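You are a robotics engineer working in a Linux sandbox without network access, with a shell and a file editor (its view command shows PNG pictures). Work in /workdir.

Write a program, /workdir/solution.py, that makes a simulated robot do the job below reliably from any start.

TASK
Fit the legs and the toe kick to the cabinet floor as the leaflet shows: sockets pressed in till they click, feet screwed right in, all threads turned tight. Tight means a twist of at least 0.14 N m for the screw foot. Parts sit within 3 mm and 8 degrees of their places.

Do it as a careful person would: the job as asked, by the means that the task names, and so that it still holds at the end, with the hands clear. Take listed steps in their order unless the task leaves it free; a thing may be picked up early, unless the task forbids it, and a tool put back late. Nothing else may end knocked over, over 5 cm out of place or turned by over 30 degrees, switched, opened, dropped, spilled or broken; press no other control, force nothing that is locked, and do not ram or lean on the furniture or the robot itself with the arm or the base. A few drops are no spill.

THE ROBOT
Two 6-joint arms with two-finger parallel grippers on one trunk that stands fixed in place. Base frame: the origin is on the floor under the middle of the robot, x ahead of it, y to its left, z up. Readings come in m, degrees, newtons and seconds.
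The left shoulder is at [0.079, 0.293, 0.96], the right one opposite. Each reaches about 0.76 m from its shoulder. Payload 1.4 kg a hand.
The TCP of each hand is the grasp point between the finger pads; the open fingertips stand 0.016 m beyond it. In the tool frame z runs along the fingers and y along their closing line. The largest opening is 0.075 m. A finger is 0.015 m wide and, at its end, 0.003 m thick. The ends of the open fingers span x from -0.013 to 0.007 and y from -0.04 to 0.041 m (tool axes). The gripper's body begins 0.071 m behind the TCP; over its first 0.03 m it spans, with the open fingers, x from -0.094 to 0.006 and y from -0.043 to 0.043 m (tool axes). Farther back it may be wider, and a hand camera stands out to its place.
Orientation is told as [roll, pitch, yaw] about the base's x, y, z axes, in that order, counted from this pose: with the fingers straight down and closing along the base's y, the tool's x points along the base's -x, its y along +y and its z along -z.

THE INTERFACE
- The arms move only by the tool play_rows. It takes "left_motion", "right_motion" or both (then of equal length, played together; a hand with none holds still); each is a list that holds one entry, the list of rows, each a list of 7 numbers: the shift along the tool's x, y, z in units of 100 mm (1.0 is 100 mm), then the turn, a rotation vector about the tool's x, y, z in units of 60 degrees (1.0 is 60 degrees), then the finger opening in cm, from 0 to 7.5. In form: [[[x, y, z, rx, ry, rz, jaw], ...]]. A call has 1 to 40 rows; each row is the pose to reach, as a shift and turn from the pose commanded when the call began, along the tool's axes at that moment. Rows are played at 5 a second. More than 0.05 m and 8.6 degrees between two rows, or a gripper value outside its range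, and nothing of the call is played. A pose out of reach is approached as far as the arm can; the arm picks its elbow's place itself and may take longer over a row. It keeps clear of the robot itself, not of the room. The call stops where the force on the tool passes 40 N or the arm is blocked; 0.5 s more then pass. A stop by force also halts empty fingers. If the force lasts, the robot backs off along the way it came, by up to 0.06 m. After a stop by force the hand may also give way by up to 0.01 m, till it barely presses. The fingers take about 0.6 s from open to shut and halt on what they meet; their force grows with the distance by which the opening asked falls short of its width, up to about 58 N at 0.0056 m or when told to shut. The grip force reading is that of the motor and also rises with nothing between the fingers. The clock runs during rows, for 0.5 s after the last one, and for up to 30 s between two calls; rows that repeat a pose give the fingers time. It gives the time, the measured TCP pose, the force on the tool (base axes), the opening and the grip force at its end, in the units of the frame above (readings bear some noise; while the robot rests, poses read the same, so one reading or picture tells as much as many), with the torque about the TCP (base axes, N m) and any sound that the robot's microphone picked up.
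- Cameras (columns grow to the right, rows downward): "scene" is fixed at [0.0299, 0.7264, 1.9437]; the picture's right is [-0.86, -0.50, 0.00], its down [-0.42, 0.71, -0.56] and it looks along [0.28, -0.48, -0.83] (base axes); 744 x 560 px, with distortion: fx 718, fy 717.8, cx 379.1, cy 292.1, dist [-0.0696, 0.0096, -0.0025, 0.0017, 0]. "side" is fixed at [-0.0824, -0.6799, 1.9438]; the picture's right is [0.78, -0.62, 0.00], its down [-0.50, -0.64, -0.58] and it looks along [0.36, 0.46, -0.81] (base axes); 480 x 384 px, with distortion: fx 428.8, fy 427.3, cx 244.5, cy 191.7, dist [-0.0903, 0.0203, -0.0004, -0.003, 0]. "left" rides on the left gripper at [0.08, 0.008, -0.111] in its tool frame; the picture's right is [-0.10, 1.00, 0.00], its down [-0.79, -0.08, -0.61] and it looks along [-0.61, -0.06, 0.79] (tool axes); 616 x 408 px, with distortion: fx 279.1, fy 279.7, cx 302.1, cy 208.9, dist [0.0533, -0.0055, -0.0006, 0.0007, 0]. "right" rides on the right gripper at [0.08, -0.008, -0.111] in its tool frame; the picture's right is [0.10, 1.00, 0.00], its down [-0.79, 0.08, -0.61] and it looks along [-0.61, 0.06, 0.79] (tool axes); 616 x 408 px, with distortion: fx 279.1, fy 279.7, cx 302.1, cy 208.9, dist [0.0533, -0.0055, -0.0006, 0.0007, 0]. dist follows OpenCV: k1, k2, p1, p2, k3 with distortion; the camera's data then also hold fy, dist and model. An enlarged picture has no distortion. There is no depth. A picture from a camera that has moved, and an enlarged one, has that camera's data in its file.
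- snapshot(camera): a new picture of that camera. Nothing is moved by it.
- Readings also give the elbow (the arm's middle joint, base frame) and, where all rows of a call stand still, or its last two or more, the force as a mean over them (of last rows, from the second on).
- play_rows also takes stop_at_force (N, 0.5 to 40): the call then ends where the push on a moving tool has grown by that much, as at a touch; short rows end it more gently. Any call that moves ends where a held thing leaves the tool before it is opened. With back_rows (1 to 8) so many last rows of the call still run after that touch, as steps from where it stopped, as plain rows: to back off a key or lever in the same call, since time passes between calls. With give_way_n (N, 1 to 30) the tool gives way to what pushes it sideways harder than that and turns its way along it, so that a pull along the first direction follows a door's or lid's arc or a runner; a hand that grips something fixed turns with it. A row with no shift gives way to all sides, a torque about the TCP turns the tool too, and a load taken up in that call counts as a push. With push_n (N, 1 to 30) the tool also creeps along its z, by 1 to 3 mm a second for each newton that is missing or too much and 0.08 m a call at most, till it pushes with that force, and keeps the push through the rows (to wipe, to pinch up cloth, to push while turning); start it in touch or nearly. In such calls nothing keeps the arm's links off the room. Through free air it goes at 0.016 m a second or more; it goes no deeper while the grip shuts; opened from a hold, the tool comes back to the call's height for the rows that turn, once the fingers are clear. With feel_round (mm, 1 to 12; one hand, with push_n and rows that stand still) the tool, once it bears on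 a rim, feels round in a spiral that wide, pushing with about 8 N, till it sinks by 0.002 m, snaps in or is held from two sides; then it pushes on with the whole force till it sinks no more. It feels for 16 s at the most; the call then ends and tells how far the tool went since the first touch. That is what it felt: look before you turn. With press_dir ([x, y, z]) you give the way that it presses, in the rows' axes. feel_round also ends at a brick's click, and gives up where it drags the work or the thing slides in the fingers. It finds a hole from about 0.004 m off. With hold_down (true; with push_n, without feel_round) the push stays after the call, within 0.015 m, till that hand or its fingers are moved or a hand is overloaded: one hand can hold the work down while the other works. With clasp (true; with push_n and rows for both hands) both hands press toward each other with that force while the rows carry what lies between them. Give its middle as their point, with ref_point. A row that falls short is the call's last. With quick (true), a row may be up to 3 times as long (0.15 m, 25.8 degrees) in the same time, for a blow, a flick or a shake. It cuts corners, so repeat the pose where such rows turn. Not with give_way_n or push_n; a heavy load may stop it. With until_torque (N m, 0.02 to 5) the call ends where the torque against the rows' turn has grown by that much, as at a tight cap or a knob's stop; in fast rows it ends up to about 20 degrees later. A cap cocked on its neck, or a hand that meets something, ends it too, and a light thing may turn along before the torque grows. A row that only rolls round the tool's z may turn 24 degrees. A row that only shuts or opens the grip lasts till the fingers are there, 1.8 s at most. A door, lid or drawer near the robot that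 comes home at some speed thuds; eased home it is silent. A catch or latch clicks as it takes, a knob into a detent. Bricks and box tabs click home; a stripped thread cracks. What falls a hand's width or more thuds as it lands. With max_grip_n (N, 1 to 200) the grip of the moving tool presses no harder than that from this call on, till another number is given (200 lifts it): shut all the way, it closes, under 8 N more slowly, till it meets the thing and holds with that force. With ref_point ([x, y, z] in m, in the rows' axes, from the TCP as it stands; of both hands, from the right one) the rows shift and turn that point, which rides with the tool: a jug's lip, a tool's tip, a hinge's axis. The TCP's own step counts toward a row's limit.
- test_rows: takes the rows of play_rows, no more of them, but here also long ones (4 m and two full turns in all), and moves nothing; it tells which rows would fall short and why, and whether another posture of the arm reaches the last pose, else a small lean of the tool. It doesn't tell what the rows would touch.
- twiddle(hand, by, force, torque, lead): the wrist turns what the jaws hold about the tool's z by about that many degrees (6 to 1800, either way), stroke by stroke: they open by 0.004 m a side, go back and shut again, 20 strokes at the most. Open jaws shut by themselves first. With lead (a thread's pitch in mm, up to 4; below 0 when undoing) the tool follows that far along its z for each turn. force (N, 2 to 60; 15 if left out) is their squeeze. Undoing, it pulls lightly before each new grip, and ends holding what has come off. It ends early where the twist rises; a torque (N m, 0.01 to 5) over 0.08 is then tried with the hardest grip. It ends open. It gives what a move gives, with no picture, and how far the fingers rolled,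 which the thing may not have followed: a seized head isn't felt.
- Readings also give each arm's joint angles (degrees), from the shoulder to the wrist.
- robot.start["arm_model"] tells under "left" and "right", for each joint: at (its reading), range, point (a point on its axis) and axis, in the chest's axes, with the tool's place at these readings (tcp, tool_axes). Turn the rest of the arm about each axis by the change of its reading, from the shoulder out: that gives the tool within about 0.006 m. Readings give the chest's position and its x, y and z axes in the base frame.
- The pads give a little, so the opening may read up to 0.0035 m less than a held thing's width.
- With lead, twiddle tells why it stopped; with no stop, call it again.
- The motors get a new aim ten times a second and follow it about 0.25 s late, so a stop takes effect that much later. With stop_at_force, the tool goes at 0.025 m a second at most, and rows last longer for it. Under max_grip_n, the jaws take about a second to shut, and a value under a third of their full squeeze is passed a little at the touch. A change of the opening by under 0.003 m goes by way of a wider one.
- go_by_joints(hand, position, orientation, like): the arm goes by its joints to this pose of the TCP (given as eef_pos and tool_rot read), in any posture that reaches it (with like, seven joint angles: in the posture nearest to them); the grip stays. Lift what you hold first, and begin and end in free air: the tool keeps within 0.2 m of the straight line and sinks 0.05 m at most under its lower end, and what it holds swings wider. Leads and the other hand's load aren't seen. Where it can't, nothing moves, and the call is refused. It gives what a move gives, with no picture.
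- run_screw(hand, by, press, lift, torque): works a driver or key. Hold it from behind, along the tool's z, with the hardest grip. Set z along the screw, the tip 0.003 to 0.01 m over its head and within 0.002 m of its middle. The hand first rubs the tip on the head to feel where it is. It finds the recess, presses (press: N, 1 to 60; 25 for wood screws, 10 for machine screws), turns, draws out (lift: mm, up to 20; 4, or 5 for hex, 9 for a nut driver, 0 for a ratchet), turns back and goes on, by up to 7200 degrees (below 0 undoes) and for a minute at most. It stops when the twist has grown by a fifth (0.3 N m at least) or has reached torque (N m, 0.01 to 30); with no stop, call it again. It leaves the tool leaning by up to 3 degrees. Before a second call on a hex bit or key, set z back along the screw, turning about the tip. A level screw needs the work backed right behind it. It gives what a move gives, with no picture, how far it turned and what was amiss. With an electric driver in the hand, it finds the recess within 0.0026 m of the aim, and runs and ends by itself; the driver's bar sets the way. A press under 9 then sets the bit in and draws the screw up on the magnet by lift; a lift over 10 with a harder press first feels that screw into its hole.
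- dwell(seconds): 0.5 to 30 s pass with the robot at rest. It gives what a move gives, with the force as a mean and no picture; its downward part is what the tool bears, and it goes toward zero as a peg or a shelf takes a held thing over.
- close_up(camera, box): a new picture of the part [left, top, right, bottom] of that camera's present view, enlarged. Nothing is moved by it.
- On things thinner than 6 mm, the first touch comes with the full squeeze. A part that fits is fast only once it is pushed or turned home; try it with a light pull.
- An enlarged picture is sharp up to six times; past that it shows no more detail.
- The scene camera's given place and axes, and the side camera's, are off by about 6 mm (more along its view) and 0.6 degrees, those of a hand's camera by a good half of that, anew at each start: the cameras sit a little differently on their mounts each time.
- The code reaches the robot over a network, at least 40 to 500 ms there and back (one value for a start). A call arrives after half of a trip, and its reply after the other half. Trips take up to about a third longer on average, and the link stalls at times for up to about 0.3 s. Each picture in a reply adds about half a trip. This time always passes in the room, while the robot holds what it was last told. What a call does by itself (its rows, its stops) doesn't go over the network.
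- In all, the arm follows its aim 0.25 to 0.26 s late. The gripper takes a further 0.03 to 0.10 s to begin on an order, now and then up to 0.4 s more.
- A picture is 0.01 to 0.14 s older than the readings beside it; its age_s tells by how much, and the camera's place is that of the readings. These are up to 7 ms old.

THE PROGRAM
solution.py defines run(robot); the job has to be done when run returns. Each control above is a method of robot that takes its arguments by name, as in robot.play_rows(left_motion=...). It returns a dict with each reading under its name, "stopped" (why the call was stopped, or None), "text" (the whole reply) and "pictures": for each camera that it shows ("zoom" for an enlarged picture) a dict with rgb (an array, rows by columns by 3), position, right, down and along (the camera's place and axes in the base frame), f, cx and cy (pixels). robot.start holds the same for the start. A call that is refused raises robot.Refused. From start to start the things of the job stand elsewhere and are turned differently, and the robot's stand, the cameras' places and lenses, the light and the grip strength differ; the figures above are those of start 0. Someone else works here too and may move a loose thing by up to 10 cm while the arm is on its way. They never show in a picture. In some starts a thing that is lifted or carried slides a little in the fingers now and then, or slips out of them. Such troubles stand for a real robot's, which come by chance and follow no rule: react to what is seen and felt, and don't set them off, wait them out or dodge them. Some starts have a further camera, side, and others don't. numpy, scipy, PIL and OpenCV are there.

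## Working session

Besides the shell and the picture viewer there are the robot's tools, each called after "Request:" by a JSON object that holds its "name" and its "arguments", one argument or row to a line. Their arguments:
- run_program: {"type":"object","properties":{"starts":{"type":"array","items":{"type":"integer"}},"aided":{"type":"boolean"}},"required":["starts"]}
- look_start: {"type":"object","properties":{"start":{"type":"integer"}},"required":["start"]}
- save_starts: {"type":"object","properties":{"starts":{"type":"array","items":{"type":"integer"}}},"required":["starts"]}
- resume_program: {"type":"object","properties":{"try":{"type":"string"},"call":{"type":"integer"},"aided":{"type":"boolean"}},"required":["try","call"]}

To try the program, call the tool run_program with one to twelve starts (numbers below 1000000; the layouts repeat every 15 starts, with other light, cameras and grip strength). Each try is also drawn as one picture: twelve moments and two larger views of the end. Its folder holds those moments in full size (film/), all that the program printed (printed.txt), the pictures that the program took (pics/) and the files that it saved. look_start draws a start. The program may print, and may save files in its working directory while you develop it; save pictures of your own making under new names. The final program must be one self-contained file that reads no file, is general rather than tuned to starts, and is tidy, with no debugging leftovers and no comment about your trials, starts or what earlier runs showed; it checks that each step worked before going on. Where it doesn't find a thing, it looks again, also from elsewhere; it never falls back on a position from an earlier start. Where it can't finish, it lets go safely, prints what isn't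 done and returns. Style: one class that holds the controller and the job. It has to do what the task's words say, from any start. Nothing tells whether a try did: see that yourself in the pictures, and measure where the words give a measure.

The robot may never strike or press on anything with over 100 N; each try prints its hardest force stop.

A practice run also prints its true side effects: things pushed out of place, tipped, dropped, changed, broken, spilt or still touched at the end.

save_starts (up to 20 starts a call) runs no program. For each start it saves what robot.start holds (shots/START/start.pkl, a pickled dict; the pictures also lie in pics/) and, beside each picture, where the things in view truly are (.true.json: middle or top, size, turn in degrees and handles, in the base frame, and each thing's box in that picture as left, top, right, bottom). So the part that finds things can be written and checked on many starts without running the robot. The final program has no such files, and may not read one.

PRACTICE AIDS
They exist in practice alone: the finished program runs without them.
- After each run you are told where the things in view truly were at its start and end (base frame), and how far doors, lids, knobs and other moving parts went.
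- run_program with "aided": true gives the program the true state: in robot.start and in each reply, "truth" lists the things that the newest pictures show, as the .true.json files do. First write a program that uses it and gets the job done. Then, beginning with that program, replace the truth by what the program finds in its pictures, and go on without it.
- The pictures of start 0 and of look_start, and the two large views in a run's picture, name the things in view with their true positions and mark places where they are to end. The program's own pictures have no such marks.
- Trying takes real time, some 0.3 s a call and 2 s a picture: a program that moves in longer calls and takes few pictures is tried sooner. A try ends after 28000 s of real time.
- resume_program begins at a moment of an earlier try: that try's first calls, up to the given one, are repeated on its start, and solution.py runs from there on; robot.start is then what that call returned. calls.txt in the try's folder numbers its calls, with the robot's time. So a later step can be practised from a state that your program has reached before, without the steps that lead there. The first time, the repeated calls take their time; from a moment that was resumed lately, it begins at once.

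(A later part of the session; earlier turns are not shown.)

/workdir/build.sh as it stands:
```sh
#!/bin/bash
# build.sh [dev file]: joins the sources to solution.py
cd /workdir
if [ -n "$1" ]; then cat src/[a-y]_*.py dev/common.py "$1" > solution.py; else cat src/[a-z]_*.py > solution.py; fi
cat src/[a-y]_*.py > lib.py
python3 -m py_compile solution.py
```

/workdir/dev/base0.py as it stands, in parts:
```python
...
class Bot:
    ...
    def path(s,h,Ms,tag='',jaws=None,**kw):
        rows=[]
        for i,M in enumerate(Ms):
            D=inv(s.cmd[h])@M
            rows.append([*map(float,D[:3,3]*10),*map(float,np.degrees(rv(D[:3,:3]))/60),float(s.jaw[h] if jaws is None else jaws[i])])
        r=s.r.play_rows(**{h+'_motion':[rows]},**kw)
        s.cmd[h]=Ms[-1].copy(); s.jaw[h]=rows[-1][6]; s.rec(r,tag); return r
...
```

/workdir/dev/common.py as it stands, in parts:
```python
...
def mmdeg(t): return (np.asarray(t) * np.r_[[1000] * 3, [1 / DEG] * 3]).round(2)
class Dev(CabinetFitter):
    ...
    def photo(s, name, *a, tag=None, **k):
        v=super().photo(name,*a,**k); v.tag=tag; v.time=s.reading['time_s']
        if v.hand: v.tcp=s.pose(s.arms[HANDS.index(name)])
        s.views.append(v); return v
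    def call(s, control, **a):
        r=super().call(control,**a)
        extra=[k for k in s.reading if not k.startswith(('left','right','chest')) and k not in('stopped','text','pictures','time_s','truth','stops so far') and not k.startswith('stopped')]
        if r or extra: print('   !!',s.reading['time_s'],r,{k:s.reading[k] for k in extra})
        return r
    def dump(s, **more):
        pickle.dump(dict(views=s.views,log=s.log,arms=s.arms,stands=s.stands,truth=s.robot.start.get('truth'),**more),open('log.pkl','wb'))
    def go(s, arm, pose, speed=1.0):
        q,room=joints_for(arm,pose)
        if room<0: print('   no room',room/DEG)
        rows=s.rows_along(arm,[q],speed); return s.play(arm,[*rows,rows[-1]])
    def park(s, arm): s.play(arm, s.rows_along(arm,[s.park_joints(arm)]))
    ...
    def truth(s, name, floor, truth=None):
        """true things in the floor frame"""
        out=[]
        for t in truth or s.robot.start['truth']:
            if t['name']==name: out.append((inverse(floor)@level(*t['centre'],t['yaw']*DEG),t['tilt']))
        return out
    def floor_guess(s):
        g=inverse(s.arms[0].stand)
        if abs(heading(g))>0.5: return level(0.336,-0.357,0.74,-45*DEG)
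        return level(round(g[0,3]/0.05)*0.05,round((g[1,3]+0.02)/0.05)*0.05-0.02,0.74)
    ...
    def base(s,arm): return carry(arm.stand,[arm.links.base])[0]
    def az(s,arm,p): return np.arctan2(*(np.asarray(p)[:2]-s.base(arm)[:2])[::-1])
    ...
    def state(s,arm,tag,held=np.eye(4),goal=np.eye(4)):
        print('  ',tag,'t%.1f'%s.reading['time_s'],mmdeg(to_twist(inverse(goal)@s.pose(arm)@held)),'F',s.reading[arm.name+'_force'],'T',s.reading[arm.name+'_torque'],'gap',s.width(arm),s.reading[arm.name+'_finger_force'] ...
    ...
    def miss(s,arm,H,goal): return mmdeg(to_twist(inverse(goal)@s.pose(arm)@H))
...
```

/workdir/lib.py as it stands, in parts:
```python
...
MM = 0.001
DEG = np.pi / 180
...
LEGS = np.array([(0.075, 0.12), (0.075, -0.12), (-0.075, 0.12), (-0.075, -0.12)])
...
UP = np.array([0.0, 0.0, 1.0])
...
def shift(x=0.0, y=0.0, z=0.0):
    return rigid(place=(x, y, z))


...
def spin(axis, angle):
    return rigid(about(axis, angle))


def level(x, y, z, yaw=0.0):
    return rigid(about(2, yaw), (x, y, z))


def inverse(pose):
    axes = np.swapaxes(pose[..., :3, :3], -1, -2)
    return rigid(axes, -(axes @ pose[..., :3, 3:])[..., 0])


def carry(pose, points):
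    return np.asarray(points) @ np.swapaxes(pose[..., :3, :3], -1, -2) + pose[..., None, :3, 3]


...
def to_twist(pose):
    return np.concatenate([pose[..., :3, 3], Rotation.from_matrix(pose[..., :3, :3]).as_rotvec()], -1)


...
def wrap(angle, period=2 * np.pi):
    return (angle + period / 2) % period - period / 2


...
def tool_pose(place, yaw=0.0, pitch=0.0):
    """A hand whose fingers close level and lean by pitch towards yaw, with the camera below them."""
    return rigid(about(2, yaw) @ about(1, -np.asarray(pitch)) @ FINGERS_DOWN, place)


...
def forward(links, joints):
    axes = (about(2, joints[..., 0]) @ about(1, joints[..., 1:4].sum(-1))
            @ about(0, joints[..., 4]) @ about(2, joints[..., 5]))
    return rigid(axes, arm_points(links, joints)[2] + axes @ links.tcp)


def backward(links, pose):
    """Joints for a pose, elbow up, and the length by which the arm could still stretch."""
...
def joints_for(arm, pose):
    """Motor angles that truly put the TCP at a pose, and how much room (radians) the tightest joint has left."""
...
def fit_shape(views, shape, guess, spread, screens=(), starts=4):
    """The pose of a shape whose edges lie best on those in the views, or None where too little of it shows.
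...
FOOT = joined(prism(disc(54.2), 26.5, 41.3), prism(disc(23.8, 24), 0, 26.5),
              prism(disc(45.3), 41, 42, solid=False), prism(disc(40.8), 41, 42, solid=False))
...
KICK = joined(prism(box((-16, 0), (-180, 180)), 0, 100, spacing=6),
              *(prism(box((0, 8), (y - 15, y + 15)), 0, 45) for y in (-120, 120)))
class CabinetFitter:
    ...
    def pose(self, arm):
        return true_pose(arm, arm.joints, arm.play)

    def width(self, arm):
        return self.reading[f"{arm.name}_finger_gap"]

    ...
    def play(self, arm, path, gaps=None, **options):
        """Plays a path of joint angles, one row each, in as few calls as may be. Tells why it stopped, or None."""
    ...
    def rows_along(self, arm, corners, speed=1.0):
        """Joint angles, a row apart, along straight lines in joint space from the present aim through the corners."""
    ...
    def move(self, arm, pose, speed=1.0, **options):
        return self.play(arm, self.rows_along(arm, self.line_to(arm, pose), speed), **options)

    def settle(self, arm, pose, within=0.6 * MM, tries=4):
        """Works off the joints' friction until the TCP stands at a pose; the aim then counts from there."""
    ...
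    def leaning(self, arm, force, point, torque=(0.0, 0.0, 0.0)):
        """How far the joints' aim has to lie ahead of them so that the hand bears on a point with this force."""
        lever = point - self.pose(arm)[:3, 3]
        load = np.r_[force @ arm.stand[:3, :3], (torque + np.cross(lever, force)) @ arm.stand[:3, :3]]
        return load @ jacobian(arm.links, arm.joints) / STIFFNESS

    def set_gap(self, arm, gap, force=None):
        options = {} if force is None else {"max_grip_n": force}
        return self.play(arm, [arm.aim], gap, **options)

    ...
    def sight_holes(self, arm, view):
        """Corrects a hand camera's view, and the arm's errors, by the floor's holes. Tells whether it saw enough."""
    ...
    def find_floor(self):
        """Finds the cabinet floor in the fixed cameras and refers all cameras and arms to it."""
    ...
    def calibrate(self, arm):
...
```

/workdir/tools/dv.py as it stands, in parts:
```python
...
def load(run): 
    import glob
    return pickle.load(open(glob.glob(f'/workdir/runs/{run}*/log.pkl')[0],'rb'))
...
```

View /tmp/a.png

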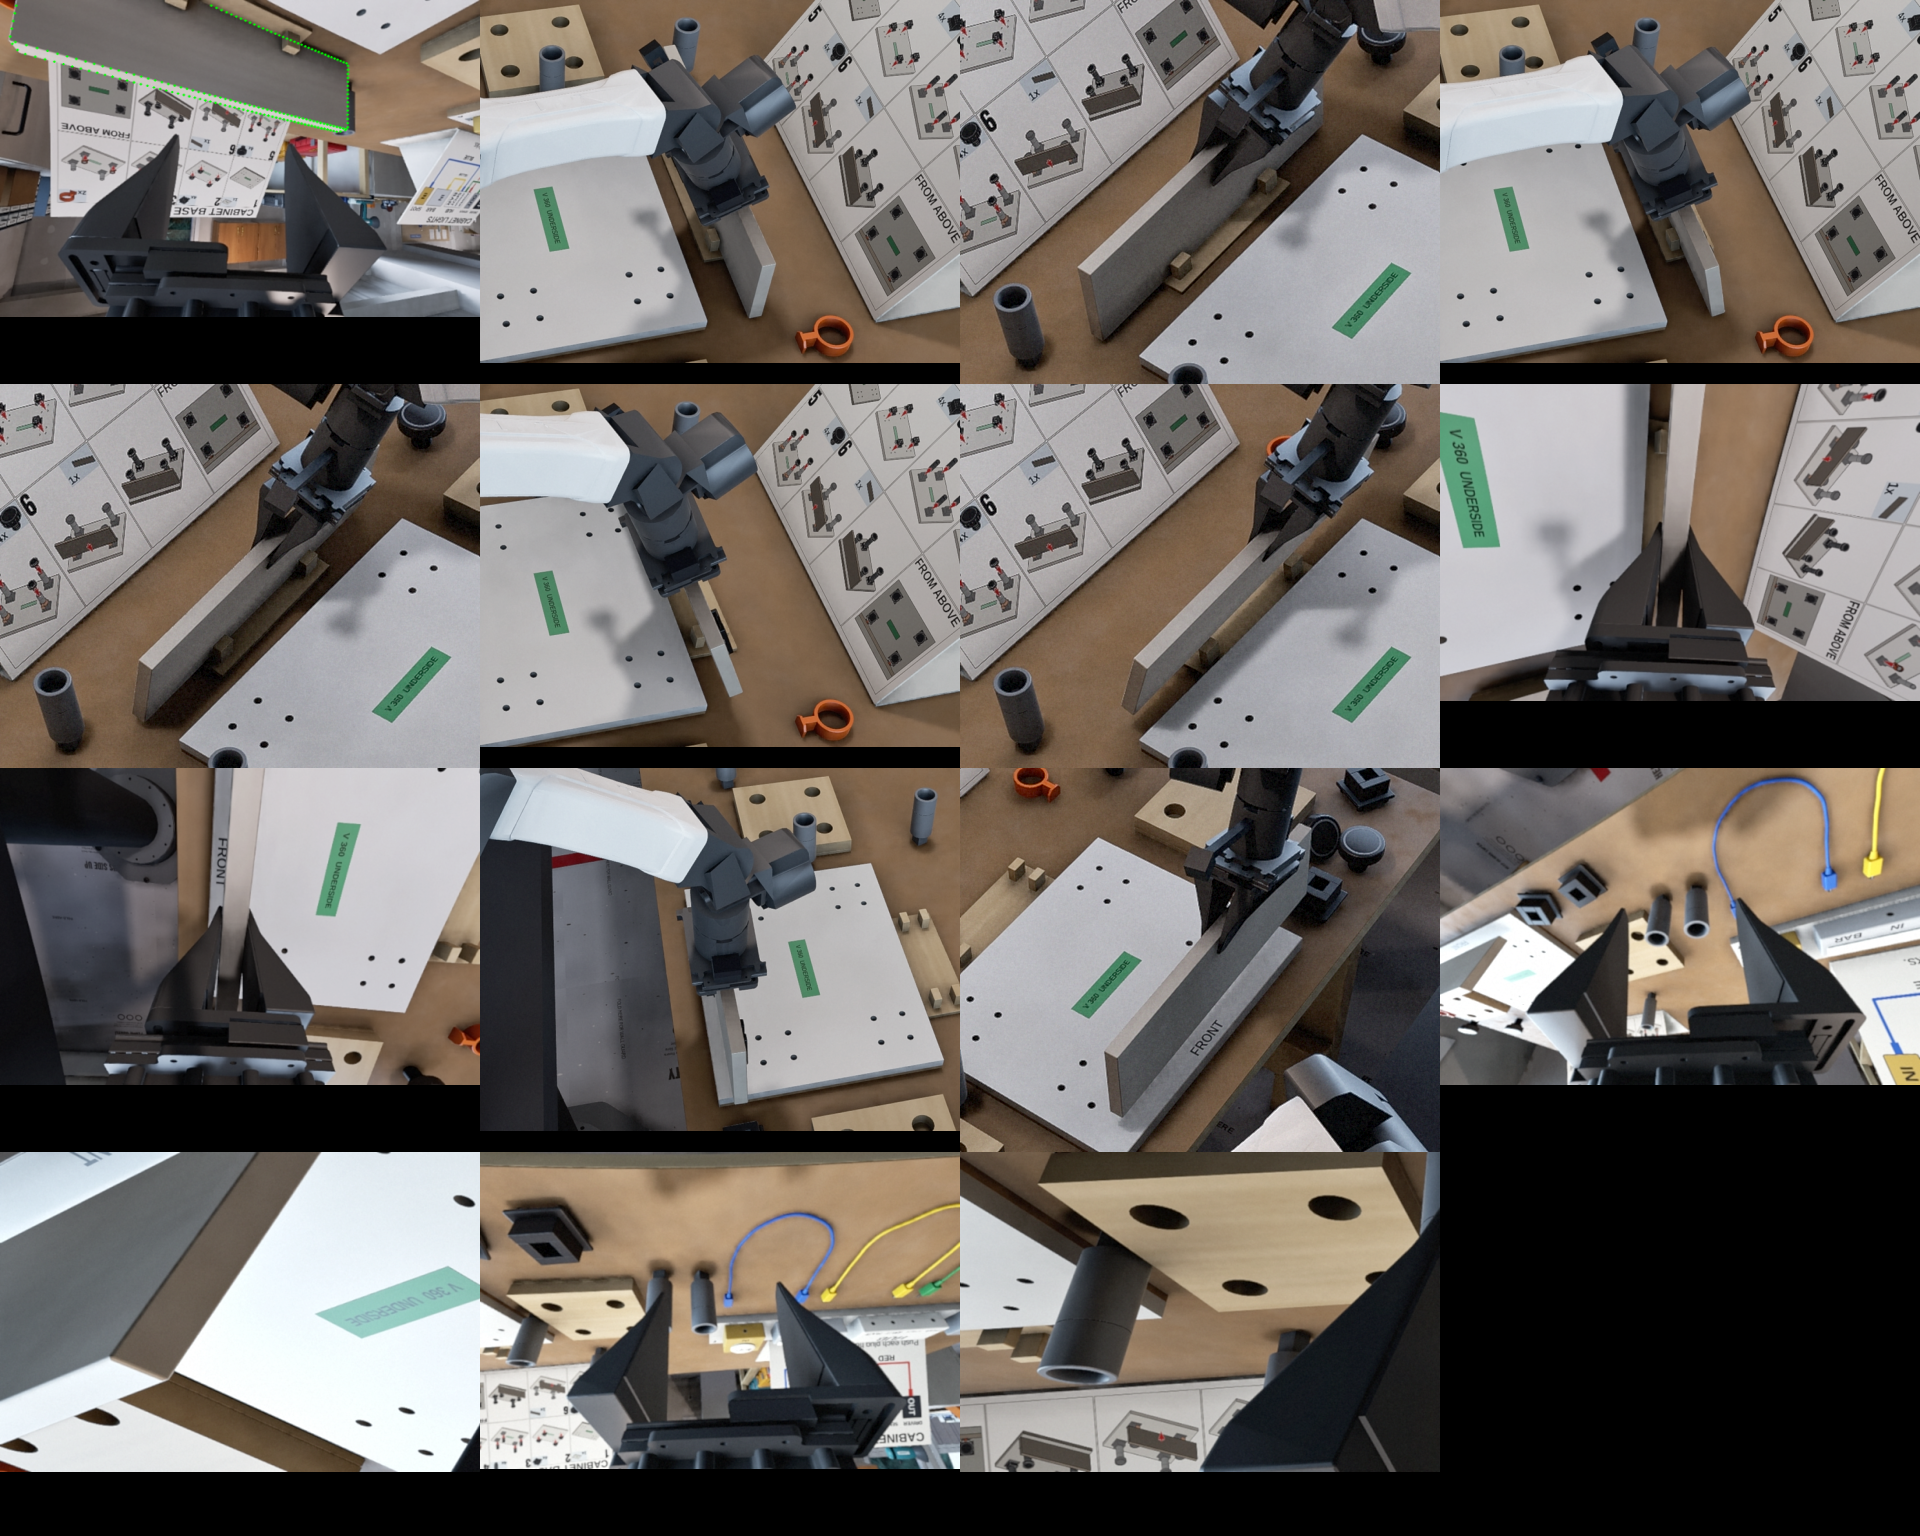

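```bash
cd /workdir && tail -3 runs/010_start10/calls.txt | cut -c1-200
cat >> dev/common.py <<'EOF'
def resumed(robot, run):
    import glob
    L=pickle.load(open(glob.glob(f'/workdir/runs/{run}*/log.pkl')[0],'rb')); n=int(run.split('start')[1])
    now=robot.start; robot.start=pickle.load(open(f'/workdir/shots/{n}/start.pkl','rb'))
    s=Dev(robot); s.arms=L['arms']; s.stands=L['stands']; s.reading=now; robot.start['truth']=L['truth']; return s
EOF
cat > dev/e6.py <<'EOF'
def run(robot):
    s=resumed(robot,'010_start10'); L,arm=s.arms; goal=level(*LEGS[3],0.1155)
    def foot(tag):
        f=[t for t in s.reading['truth'] if t['name']=='screw foot' and abs(t['centre'][1]+0.14)<0.02]; print('  truth',[(t['centre'],t['yaw'],t['tilt']) for t in f],round(time.time()-s.t0))
    def look(): s.photo(arm.name,carry(goal,FOOT.corners),tag='foot'); foot('')
    try:
        look()
        H=inverse(s.pose(arm))@level(*LEGS[3],0.111,0); C=s.pose(arm)@H
        def at(turn,dz,f): return joints_for(arm,C@level(0,0,dz,-turn*DEG)@inverse(H))[0]+s.leaning(arm,-UP*f,C[:3,3])
        s.play(arm,[at(0,0,3)]*2); print((arm.joints/DEG).round(1))
        for t in (20,40,60,80):
            s.play(arm,[at(t-14,0,3),at(t-7,0,3),at(t,0,3)]); s.state(arm,'turn %d lag %.1f'%(t,(arm.aim-arm.joints)[5]/DEG),H,C)
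        look()
        s.play(arm,[arm.joints]*2)
        for k in range(5):
            s.call('twiddle',hand='right',by=450,force=15,torque=0.2,lead=3); s.state(arm,'twiddle',H,C); print((arm.joints/DEG).round(1)); look()
    finally: s.dump()
EOF
./build.sh dev/e6.py
```

```text
175 226.3 s play_rows
176 227.4 s play_rows
177 227.6 s close_up
```

Request:
{"name": "resume_program", "arguments": {
  "try": "010_start10",
  "call": 177,
  "aided": true
}}

```text
start 10: the program ran to its end; ended at 290 s after 18 calls; force stops 0; side effects: none; picture: runs/011_start10/film.png
truly, at the start (base frame, m): leg tube middle [0.351, 0.421, 0.785], turned 176.0 degrees; leg tube middle [0.467, 0.415, 0.785], turned 122.0 degrees; leg tube middle [0.492, 0.197, 0.785], turned 89.0 degrees; leg tube middle [0.552, 0.202, 0.785], turned 56.0 degrees; toe kick clip middle [0.515, -0.288, 0.749], turned -140.0 degrees; toe kick clip middle [0.612, -0.203, 0.749], turned -40.0 degrees; toe kick middle [0.534, -0.036, 0.796], turned -94.0 degrees; leg socket middle [0.235, -0.253, 0.758], turned -120.0 degrees; screw foot middle [0.198, -0.467, 0.761], turned 79.0 degrees; leg socket middle [0.233, 0.237, 0.758], turned 149.0 degrees; screw foot middle [0.386, -0.463, 0.761], turned -74.0 degrees; leg socket middle [0.228, -0.382, 0.758], turned 31.0 degrees; screw foot middle [0.542, -0.443, 0.761], turned 176.0 degrees; leg socket middle [0.227, 0.388, 0.758], turned 96.0 degrees; screw foot middle [0.667, -0.319, 0.761], turned -72.0 degrees; holder block middle [0.375, -0.33, 0.752], turned -90.0 degrees
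truly, at the end (base frame, m): leg tube middle [0.351, 0.421, 0.785], turned 176.0 degrees; leg tube middle [0.467, 0.415, 0.785], turned 122.0 degrees; leg tube middle [0.273, -0.14, 0.81], turned -1.0 degrees; leg tube middle [0.552, 0.202, 0.785], turned 56.0 degrees; toe kick clip middle [0.265, -0.14, 0.795], turned -90.0 degrees; toe kick clip middle [0.612, -0.203, 0.749], turned -40.0 degrees; toe kick middle [0.534, -0.036, 0.796], turned -94.0 degrees; leg socket middle [0.273, -0.14, 0.767], turned -90.0 degrees; screw foot middle [0.198, -0.467, 0.761], turned 79.0 degrees; leg socket middle [0.233, 0.237, 0.758], turned 149.0 degrees; screw foot middle [0.273, -0.14, 0.871], turned -92.0 degrees; leg socket middle [0.228, -0.382, 0.758], turned 31.0 degrees; screw foot middle [0.542, -0.443, 0.761], turned 176.0 degrees; leg socket middle [0.227, 0.388, 0.758], turned 96.0 degrees; screw foot middle [0.667, -0.319, 0.761], turned -72.0 degrees; cabinet floor middle [0.333, -0.02, 0.749], turned -90.0 degrees
  truth [([0.272, -0.14, 0.872], -13.0, 1)] 2
[ 35.9  12.5 111.8  56.3  -0.7   1.8]
   turn 20 lag 0.9 t230.6 [  1.24   0.31   0.17   0.15   0.1  -19.19] F [0.6, 0.9, 2.3] T [0.0, 0.05, 0.07] gap 0.0518 57.8
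   turn 40 lag 0.5 t232.0 [  1.12   0.42  -0.06  -0.06   0.18 -39.49] F [-1.0, -0.9, 1.1] T [0.01, 0.0, 0.09] gap 0.0518 58.0
   turn 60 lag 0.5 t233.3 [  0.6    0.41  -0.3   -0.28   0.02 -59.38] F [0.9, 0.4, 2.7] T [0.08, 0.0, 0.07] gap 0.0518 57.1
   turn 80 lag 0.5 t234.6 [  0.22   0.5   -0.5   -0.27  -0.07 -79.28] F [1.5, 0.4, 2.4] T [0.04, 0.0, 0.11] gap 0.0518 57.8
  truth [([0.273, -0.139, 0.871], -92.0, 1)] 21
   !! 278.8 the grip shut on nothing {'fingers rolled': 0.0, 'strokes': 0}
   twiddle t278.8 [   2.65   -0.82   21.14   -1.19   -0.76 -124.54] F [0.0, -0.1, -0.2] T [0.03, -0.02, 0.03] gap 0.0 0.1
[ 27.1  -1.3 122.1  62.   -0.7 117.5]
  truth [([0.273, -0.14, 0.871], -92.0, 0)] 67
   !! 281.4 the jaws are shut, and hold nothing {'fingers rolled': 0.0, 'strokes': 0}
   twiddle t281.4 [   2.63   -0.83   21.14   -1.19   -0.76 -124.54] F [0.5, -0.2, 0.9] T [0.01, -0.02, 0.03] gap 0.0 0.1
[ 27.1  -1.3 122.1  62.   -0.7 117.5]
  truth [([0.273, -0.14, 0.871], -92.0, 0)] 70
   !! 283.9 the jaws are shut, and hold nothing {'fingers rolled': 0.0, 'strokes': 0}
   twiddle t283.9 [   2.63   -0.83   21.14   -1.19   -0.76 -124.54] F [-0.1, -0.5, -0.1] T [-0.02, 0.02, 0.0] gap 0.0 0.0
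[ 27.1  -1.3 122.1  62.   -0.7 117.5]
  truth [([0.273, -0.14, 0.871], -92.0, 0)] 73
   !! 286.5 the jaws are shut, and hold nothing {'fingers rolled': 0.0, 'strokes': 0}
   twiddle t286.5 [   2.63   -0.83   21.14   -1.19   -0.76 -124.54] F [0.1, 0.5, -0.5] T [0.01, 0.01, 0.02] gap 0.0 0.0
[ 27.1  -1.3 122.1  62.   -0.7 117.5]
  truth [([0.273, -0.14, 0.871], -92.0, 0)] 77
   !! 289.1 the jaws are shut, and hold nothing {'fingers rolled': 0.0, 'strokes': 0}
   twiddle t289.1 [   2.63   -0.83   21.14   -1.19   -0.76 -124.54] F [-0.5, -0.5, -0.4] T [-0.06, 0.02, 0.02] gap 0.0 0.1
[ 27.1  -1.3 122.1  62.   -0.7 117.5]
  truth [([0.273, -0.14, 0.871], -92.0, 0)] 80
```

```bash
cd /workdir && cat > dev/e6.py <<'EOF'
def run(robot):
    s=resumed(robot,'010_start10'); L,arm=s.arms; goal=level(*LEGS[3],0.1155)
    def look():
        s.photo(arm.name,carry(goal,FOOT.corners),tag='foot')
        f=[t for t in s.reading['truth'] if t['name']=='screw foot' and abs(t['centre'][1]+0.14)<0.02]; return [(t['centre'][2],t['yaw']) for t in f]
    def raw(path,gaps,**o):
        tw=to_twist(inverse(forward(arm.links,arm.aim))@forward(arm.links,np.array(path)))
        r=s.call('play_rows',right_motion=[np.c_[tw[:,:3]*10,tw[:,3:]/(60*DEG),np.broadcast_to(gaps,len(path))*100].round(6).tolist()],**o)
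        arm.aim=arm.joints if r else path[-1]; arm.gap=np.ravel(gaps)[-1]
    try:
        C=level(*LEGS[3],0.111,s.az(arm,LEGS[3])); H=inverse(s.pose(arm))@C
        def at(turn,dz,f=0): return joints_for(arm,C@level(0,0,dz*MM,-turn*DEG)@inverse(H))[0]
        def st(tag): 
            m=s.miss(arm,H,C); print(tag,'t%.1f'%s.reading['time_s'],round(time.time()-s.t0),m[:3],'j6lag %.2f'%((arm.aim-arm.joints)[5]/DEG),'Tz',s.reading['right_torque'][2],'Fz',s.reading['right_force'][2],'gap',s.width(arm),s.reading['right_finger_force']); return m
        s.play(arm,[at(0,0)]*2); s.set_gap(arm,0.072,10); z=0; now=0
        for k in range(16):
            raw([at(t,z) for t in np.linspace(now,-90,2+int((now+90)/18))[1:]]+[at(-90,z)],0.072,quick=True)
            s.set_gap(arm,0); m=st('shut')
            raw([at(t,z-1-(t+90)/120) for t in np.linspace(-90,90,13)[1:]]+[at(90,z-2.5)],0,quick=True); now=90
            m2=st('turned'); z=z-1.5; t=look(); print('   ',t)
            if (arm.aim-arm.joints)[5]>1.6*DEG or k>2 and t and last and t[0][0]<0.86 and abs(wrap(t[0][1]-last[0][1],360))<150: break
            last=t; s.set_gap(arm,0.072)
        s.play(arm,[arm.joints]); s.set_gap(arm,0.072); s.play(arm,[at(t,z) for t in np.linspace(90,0,13)]); s.set_gap(arm,0,200); st('hard')
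        for t in (2,4,6,8,10,13,16,20,25,30):
            s.play(arm,[at(t,z)]*2); st('twist %d turned %.1f'%(t,-s.miss(arm,H,C)[5]))
            if t in (4,10,30): print(look())
    finally: s.dump()
EOF
./build.sh dev/e6.py
```

```text
(no output)
```

Request:
{"name": "resume_program", "arguments": {
  "try": "010_start10",
  "call": 177,
  "aided": true
}}

```text
start 10: the program ran to its end; ended at 319 s after 53 calls; force stops 0; side effects: legs foot2 is still touched; picture: runs/012_start10/film.png
truly, at the start (base frame, m): leg tube middle [0.351, 0.421, 0.785], turned 176.0 degrees; leg tube middle [0.467, 0.415, 0.785], turned 122.0 degrees; leg tube middle [0.492, 0.197, 0.785], turned 89.0 degrees; leg tube middle [0.552, 0.202, 0.785], turned 56.0 degrees; toe kick clip middle [0.515, -0.288, 0.749], turned -140.0 degrees; toe kick clip middle [0.612, -0.203, 0.749], turned -40.0 degrees; toe kick middle [0.534, -0.036, 0.796], turned -94.0 degrees; leg socket middle [0.235, -0.253, 0.758], turned -120.0 degrees; screw foot middle [0.198, -0.467, 0.761], turned 79.0 degrees; leg socket middle [0.233, 0.237, 0.758], turned 149.0 degrees; screw foot middle [0.386, -0.463, 0.761], turned -74.0 degrees; leg socket middle [0.228, -0.382, 0.758], turned 31.0 degrees; screw foot middle [0.542, -0.443, 0.761], turned 176.0 degrees; leg socket middle [0.227, 0.388, 0.758], turned 96.0 degrees; screw foot middle [0.667, -0.319, 0.761], turned -72.0 degrees; holder block middle [0.375, -0.33, 0.752], turned -90.0 degrees
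truly, at the end (base frame, m): leg tube middle [0.351, 0.421, 0.785], turned 176.0 degrees; leg tube middle [0.467, 0.415, 0.785], turned 122.0 degrees; leg tube middle [0.268, -0.137, 0.811], turned -21.0 degrees; leg tube middle [0.552, 0.202, 0.785], turned 56.0 degrees; toe kick clip middle [0.26, -0.135, 0.795], turned -104.0 degrees; toe kick clip middle [0.612, -0.203, 0.749], turned -40.0 degrees; toe kick middle [0.543, -0.04, 0.796], turned -100.0 degrees; leg socket middle [0.268, -0.137, 0.768], turned -105.0 degrees; screw foot middle [0.198, -0.467, 0.761], turned 79.0 degrees; leg socket middle [0.233, 0.237, 0.758], turned 149.0 degrees; screw foot middle [0.268, -0.137, 0.858], turned -34.0 degrees; leg socket middle [0.228, -0.382, 0.758], turned 31.0 degrees; screw foot middle [0.542, -0.443, 0.761], turned 176.0 degrees; leg socket middle [0.227, 0.388, 0.758], turned 96.0 degrees; screw foot middle [0.667, -0.319, 0.761], turned -72.0 degrees; cabinet floor middle [0.357, -0.036, 0.749], turned -105.0 degrees
shut t234.6 12 [-0.59 -1.94  0.57] j6lag 0.16 Tz -0.02 Fz 0.1 gap 0.0525 14.3
turned t237.9 20 [ 1.03  0.62 -1.99] j6lag 1.01 Tz 0.05 Fz 0.3 gap 0.0525 13.6
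    [(0.87, 169.0)]
shut t244.8 31 [ 0.27 -0.85  0.04] j6lag 0.09 Tz 0.04 Fz 0.9 gap 0.0525 11.7
turned t248.2 40 [ 0.48  0.17 -2.68] j6lag 0.65 Tz 0.05 Fz 1.7 gap 0.0525 12.1
    [(0.867, -10.0)]
shut t254.9 51 [-0.39 -0.79 -2.77] j6lag -0.14 Tz 0.0 Fz -0.6 gap 0.0525 6.3
turned t258.2 59 [ 1.07 -0.37 -5.57] j6lag 0.50 Tz 0.02 Fz 0.5 gap 0.0525 6.2
    [(0.865, 171.0)]
shut t265.1 69 [ 0.1  -1.92 -5.25] j6lag 0.04 Tz 0.03 Fz 0.3 gap 0.0525 15.0
turned t268.5 76 [ 0.34  1.23 -7.52] j6lag 0.49 Tz 0.09 Fz -0.2 gap 0.0525 14.5
    [(0.862, -7.0)]
shut t275.2 87 [-0.11 -0.45 -6.46] j6lag 0.05 Tz -0.09 Fz -0.4 gap 0.0525 23.4
turned t278.5 93 [ 0.69  0.54 -9.19] j6lag 0.15 Tz 0.09 Fz 0.6 gap 0.0525 12.2
    [(0.86, 174.0)]
shut t285.4 103 [-1.37 -1.03 -7.76] j6lag -0.03 Tz -0.01 Fz -0.8 gap 0.0525 14.0
turned t288.8 111 [  1.75   0.39 -10.4 ] j6lag 1.36 Tz 0.14 Fz 0.4 gap 0.0525 14.5
    [(0.858, -3.0)]
shut t295.5 119 [-0.27 -1.43 -8.57] j6lag 0.09 Tz -0.03 Fz 0.2 gap 0.0528 11.6
turned t298.9 129 [  0.4    0.46 -11.41] j6lag 2.42 Tz 0.26 Fz 1.2 gap 0.0528 7.9
    [(0.857, -16.0)]
hard t306.3 145 [ -1.53  -0.46 -10.93] j6lag -0.08 Tz -0.01 Fz 0.2 gap 0.0518 57.8
twist 2 turned 1.2 t307.4 148 [ -1.5   -0.38 -10.84] j6lag 0.81 Tz 0.12 Fz 1.5 gap 0.0518 58.0
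twist 4 turned 2.0 t308.5 150 [ -1.62  -0.09 -10.9 ] j6lag 1.70 Tz 0.23 Fz 0.2 gap 0.0518 58.5
[(0.857, -16.0)]
twist 6 turned 3.0 t310.0 154 [ -1.56  -0.03 -10.9 ] j6lag 2.52 Tz 0.44 Fz 0.4 gap 0.0518 57.4
twist 8 turned 3.8 t311.1 156 [ -1.59   0.05 -10.79] j6lag 3.54 Tz 0.65 Fz 0.5 gap 0.0518 57.6
twist 10 turned 4.6 t312.2 159 [ -1.51   0.05 -10.9 ] j6lag 4.52 Tz 0.71 Fz -0.4 gap 0.0518 57.5
[(0.857, -18.0)]
twist 13 turned 5.7 t313.7 163 [ -1.4   -0.24 -11.06] j6lag 6.33 Tz 1.12 Fz 2.4 gap 0.0518 57.6
twist 16 turned 7.0 t314.8 166 [ -1.68  -0.06 -10.97] j6lag 7.72 Tz 1.34 Fz 1.0 gap 0.0518 57.8
twist 20 turned 12.2 t316.0 171 [ -2.48   0.74 -10.76] j6lag 6.71 Tz 1.04 Fz 0.9 gap 0.0518 57.7
twist 25 turned 16.8 t317.1 174 [ -2.67   2.95 -10.56] j6lag 6.72 Tz 1.2 Fz -0.4 gap 0.0518 58.0
twist 30 turned 21.4 t318.2 178 [ -3.66   4.45 -10.51] j6lag 6.97 Tz 1.17 Fz 1.5 gap 0.0518 57.5
[(0.858, -34.0)]
```

```bash
cd /workdir; cat runs/012_start10/printed.txt | cut -c1-150
```

```text
shut t234.6 12 [-0.59 -1.94  0.57] j6lag 0.16 Tz -0.02 Fz 0.1 gap 0.0525 14.3
turned t237.9 20 [ 1.03  0.62 -1.99] j6lag 1.01 Tz 0.05 Fz 0.3 gap 0.0525 13.6
    [(0.87, 169.0)]
shut t244.8 31 [ 0.27 -0.85  0.04] j6lag 0.09 Tz 0.04 Fz 0.9 gap 0.0525 11.7
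turned t248.2 40 [ 0.48  0.17 -2.68] j6lag 0.65 Tz 0.05 Fz 1.7 gap 0.0525 12.1
    [(0.867, -10.0)]
shut t254.9 51 [-0.39 -0.79 -2.77] j6lag -0.14 Tz 0.0 Fz -0.6 gap 0.0525 6.3
turned t258.2 59 [ 1.07 -0.37 -5.57] j6lag 0.50 Tz 0.02 Fz 0.5 gap 0.0525 6.2
    [(0.865, 171.0)]
shut t265.1 69 [ 0.1  -1.92 -5.25] j6lag 0.04 Tz 0.03 Fz 0.3 gap 0.0525 15.0
turned t268.5 76 [ 0.34  1.23 -7.52] j6lag 0.49 Tz 0.09 Fz -0.2 gap 0.0525 14.5
    [(0.862, -7.0)]
shut t275.2 87 [-0.11 -0.45 -6.46] j6lag 0.05 Tz -0.09 Fz -0.4 gap 0.0525 23.4
turned t278.5 93 [ 0.69  0.54 -9.19] j6lag 0.15 Tz 0.09 Fz 0.6 gap 0.0525 12.2
    [(0.86, 174.0)]
shut t285.4 103 [-1.37 -1.03 -7.76] j6lag -0.03 Tz -0.01 Fz -0.8 gap 0.0525 14.0
turned t288.8 111 [  1.75   0.39 -10.4 ] j6lag 1.36 Tz 0.14 Fz 0.4 gap 0.0525 14.5
    [(0.858, -3.0)]
shut t295.5 119 [-0.27 -1.43 -8.57] j6lag 0.09 Tz -0.03 Fz 0.2 gap 0.0528 11.6
turned t298.9 129 [  0.4    0.46 -11.41] j6lag 2.42 Tz 0.26 Fz 1.2 gap 0.0528 7.9
    [(0.857, -16.0)]
hard t306.3 145 [ -1.53  -0.46 -10.93] j6lag -0.08 Tz -0.01 Fz 0.2 gap 0.0518 57.8
twist 2 turned 1.2 t307.4 148 [ -1.5   -0.38 -10.84] j6lag 0.81 Tz 0.12 Fz 1.5 gap 0.0518 58.0
twist 4 turned 2.0 t308.5 150 [ -1.62  -0.09 -10.9 ] j6lag 1.70 Tz 0.23 Fz 0.2 gap 0.0518 58.5
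[(0.857, -16.0)]
twist 6 turned 3.0 t310.0 154 [ -1.56  -0.03 -10.9 ] j6lag 2.52 Tz 0.44 Fz 0.4 gap 0.0518 57.4
twist 8 turned 3.8 t311.1 156 [ -1.59   0.05 -10.79] j6lag 3.54 Tz 0.65 Fz 0.5 gap 0.0518 57.6
twist 10 turned 4.6 t312.2 159 [ -1.51   0.05 -10.9 ] j6lag 4.52 Tz 0.71 Fz -0.4 gap 0.0518 57.5
[(0.857, -18.0)]
twist 13 turned 5.7 t313.7 163 [ -1.4   -0.24 -11.06] j6lag 6.33 Tz 1.12 Fz 2.4 gap 0.0518 57.6
twist 16 turned 7.0 t314.8 166 [ -1.68  -0.06 -10.97] j6lag 7.72 Tz 1.34 Fz 1.0 gap 0.0518 57.8
twist 20 turned 12.2 t316.0 171 [ -2.48   0.74 -10.76] j6lag 6.71 Tz 1.04 Fz 0.9 gap 0.0518 57.7
twist 25 turned 16.8 t317.1 174 [ -2.67   2.95 -10.56] j6lag 6.72 Tz 1.2 Fz -0.4 gap 0.0518 58.0
twist 30 turned 21.4 t318.2 178 [ -3.66   4.45 -10.51] j6lag 6.97 Tz 1.17 Fz 1.5 gap 0.0518 57.5
[(0.858, -34.0)]
```

```bash
cd /workdir
cat > dev/e7.py <<'EOF'
def look_pose(s,arm,target):
    az=s.az(arm,target); best=None
    for dy,pitch,h in itertools.product((0,-20,20),range(-10,41,5),(0.19,0.22,0.25)):
        T=tool_pose([0,0,h],az+dy*DEG,pitch*DEG); cam=T@arm.mount; ray=cam[:3,:3]@np.array([0,-0.3,1]); hit=cam[:3,3]+ray*(cam[2,3]-0.03)/-ray[2]
        T=shift(*(np.array(target)-hit[:2]))@T
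        if joints_for(arm,T)[1]<3*DEG or np.linalg.norm(T[:2,3]-s.base(arm)[:2])<0.21: continue
        c=abs(pitch-5)+abs(dy)*0.2-h*150
        if best is None or c<best[0]: best=(c,T)
    return best and best[1]
def survey(s):
    for arm in s.arms: s.park(arm)
    s.find_floor()
    for n in s.stands:
        for y in ((0.1,0.58),(-0.58,-0.1),(-0.25,0.25)):
            s.photo(n,np.array(list(itertools.product((-0.23,0.38),y,(0.03,)))),0.0,tag='tile')
    T=[(x,y*side) for side in (1,-1) for x,y in ((-0.12,0.33),(0.06,0.38),(0.22,0.36),(0.22,0.1))]
    for arm in s.arms:
        s.calibrate(arm)
        for t in T[::-1]:
            if min(s.arms,key=lambda a:np.linalg.norm(s.base(a)[:2]-t)) is not arm: continue
            g=look_pose(s,arm,t)
            if g is None: print('no look',t); continue
            s.go(arm,g); v=s.photo(arm.name,tag='survey'); b=v.pose
            print(arm.name,t,s.sight_holes(arm,v),mmdeg(to_twist(inverse(b)@v.pose)),(np.abs(arm.aim-arm.joints).max()/DEG).round(1),end=' | ')
        s.park(arm)
    print('\nsurvey done',s.reading['time_s'],round(time.time()-s.t0))
def test(s,arm,pose):
    t=to_twist(inverse(forward(arm.links,arm.aim))@pose)
    return s.robot.test_rows(**{arm.name+'_motion':[[[*(t[:3]*10),*(t[3:]/(60*DEG)),7.5]]]})
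def probe(s):
    arm=s.arms[1]; print((arm.links.limits/DEG).round(1).tolist()); s.play(arm,s.rows_along(arm,[backward(arm.links,tool_pose([0.36,-0.3,0.85]))[0]]))
    r=test(s,arm,tool_pose([0.2,-0.3,0.78],0,0.4)); print(r)
    r=test(s,arm,tool_pose([0.8,-0.3,0.78],0,0.9)); print(r['text'])
    r=test(s,arm,tool_pose([0.4,-0.3,0.78],0,0)); print(r['text'])
    for y,z,yaw,pitch in [(-0.3,0.775,0,0),(-0.3,0.775,0,25),(-0.3,0.775,0,45),(-0.15,0.775,0,0),(-0.15,0.775,0,25),(-0.45,0.775,0,0),(-0.45,0.775,0,25),(-0.3,0.775,90,0),(-0.15,0.775,90,0),(-0.3,0.85,0,0),(-0.3,0.85,0,25),(-0.15,0.88,90,0),(-0.3,0.95,0,0)]:
        r=test(s,arm,tool_pose([0.12,y,z],yaw*DEG,pitch*DEG)); s.log.append(((y,z,yaw,pitch),[(x,test(s,arm,tool_pose([x,y,z],yaw*DEG,pitch*DEG))['text']) for x in np.arange(0.14,0.37,0.02)]))
    for pitch in (45,55): s.log.append((pitch,[(x,backward(arm.links,tool_pose([x,-0.3,0.77],0,pitch*DEG)),test(s,arm,tool_pose([x,-0.3,0.77],0,pitch*DEG))['text']) for x in np.arange(0.72,0.79,0.004)]))
def kick(s):
    L,R=s.arms; arm=R
    P=s.truth('toe kick',s.floor_guess())[0][0]@spin(2,np.pi/2)@shift(4*MM,0,-50*MM); C=[]
    for side,pitch,tilt in itertools.product((1,-1),range(-20,31,5),range(0,41,2)):
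        G=shift(-8*MM,0,88*MM)@spin(1,-tilt*DEG)@tool_pose([0,0,0],side*np.pi/2,pitch*DEG)
        if min(joints_for(arm,shift(z=z)@P@G)[1] for z in (0,0.03))>3*DEG: C.append((tilt+abs(pitch)*0.5,side,pitch,tilt,G))
    C.sort(key=lambda c:c[0]); print([c[1:4] for c in C[:4]]); G=C[0][4]
    s.go(arm,look_pose(s,arm,P[:2,3])); v=s.photo(arm.name,tag='kick wide'); f=fit_shape([v],KICK,P,np.array([4*MM,4*MM,2*MM,.3*DEG,.3*DEG,1*DEG])); v.fits=[('kick',f.pose)]; P=f.pose
    s.go(arm,P@G@shift(z=-0.06)); s.set_gap(arm,0.05); s.move(arm,P@G,0.4); s.settle(arm,P@G,1.5*MM,2); s.set_gap(arm,0,200); s.state(arm,'shut',inverse(G),P)
    for z in (10,20,35,70): s.move(arm,shift(-z*0.2*MM,0,z*MM)@P@G,0.3); s.state(arm,'lift',inverse(G),P)
    G0=shift(-8*MM,0,88*MM)@tool_pose([0,0,0],C[0][1]*np.pi/2,C[0][2]*DEG)
    Q=level(-0.07,-0.08,0.12); s.go(arm,Q@G0,0.5); s.photo(arm.name,tag='held')
    s.go(L,look_pose(s,L,P[:2,3]+[0,0.05])); v=s.photo('left',carry(P,np.array(list(itertools.product((-.04,.04),(-.12,.12),(0,.02))))),tag='stand'); v.fits=[('kick',P)]; s.park(L)
    for yaw in (80,60,100):
        Q=level(-0.03,-0.02,0.13,yaw*DEG)
        if joints_for(arm,Q@G0)[1]>0: break
    s.go(arm,Q@G0,0.5); Q=s.pose(arm)@inverse(G0); print('yaw',yaw)
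    for n in s.stands: v=s.photo(n,carry(Q,np.array(list(itertools.product((0,.01),(.09,.15),(-.01,.06))))),tag='channel'); v.fits=[('kick',Q)]
    c=carry(Q,[[0,0.12,0.03]])[0]
    for off,yaw,pitch in (((0.0,0.09,0.07),-90,10),((-0.04,0.09,0.02),-60,40),((0.0,0.06,0.12),-90,-10),((0.02,0.09,-0.04),-90,65)):
        g=tool_pose(c+off,yaw*DEG,pitch*DEG)
        if joints_for(L,g)[1]<0: print('no',off); continue
        s.go(L,shift(y=0.05)@g); s.go(L,g); v=s.photo('left',tag='back'); v.fits=[('kick',Q)]; v=s.photo('left',carry(Q,np.array(list(itertools.product((0,.01),(.09,.15),(-.01,.06))))),tag='channel'); v.fits=[('kick',Q)]
def run(robot):
    s=Dev(robot)
    try:
        survey(s); c=[t for t in robot.start['truth'] if t['name']=='toe kick'][0]['centre']
        if abs(c[0]-0.607)<0.002: kick(s)
        if abs(c[0]-0.611)<0.002: probe(s)
    finally: s.dump()
EOF
./build.sh dev/e7.py
```

```text
(no output)
```

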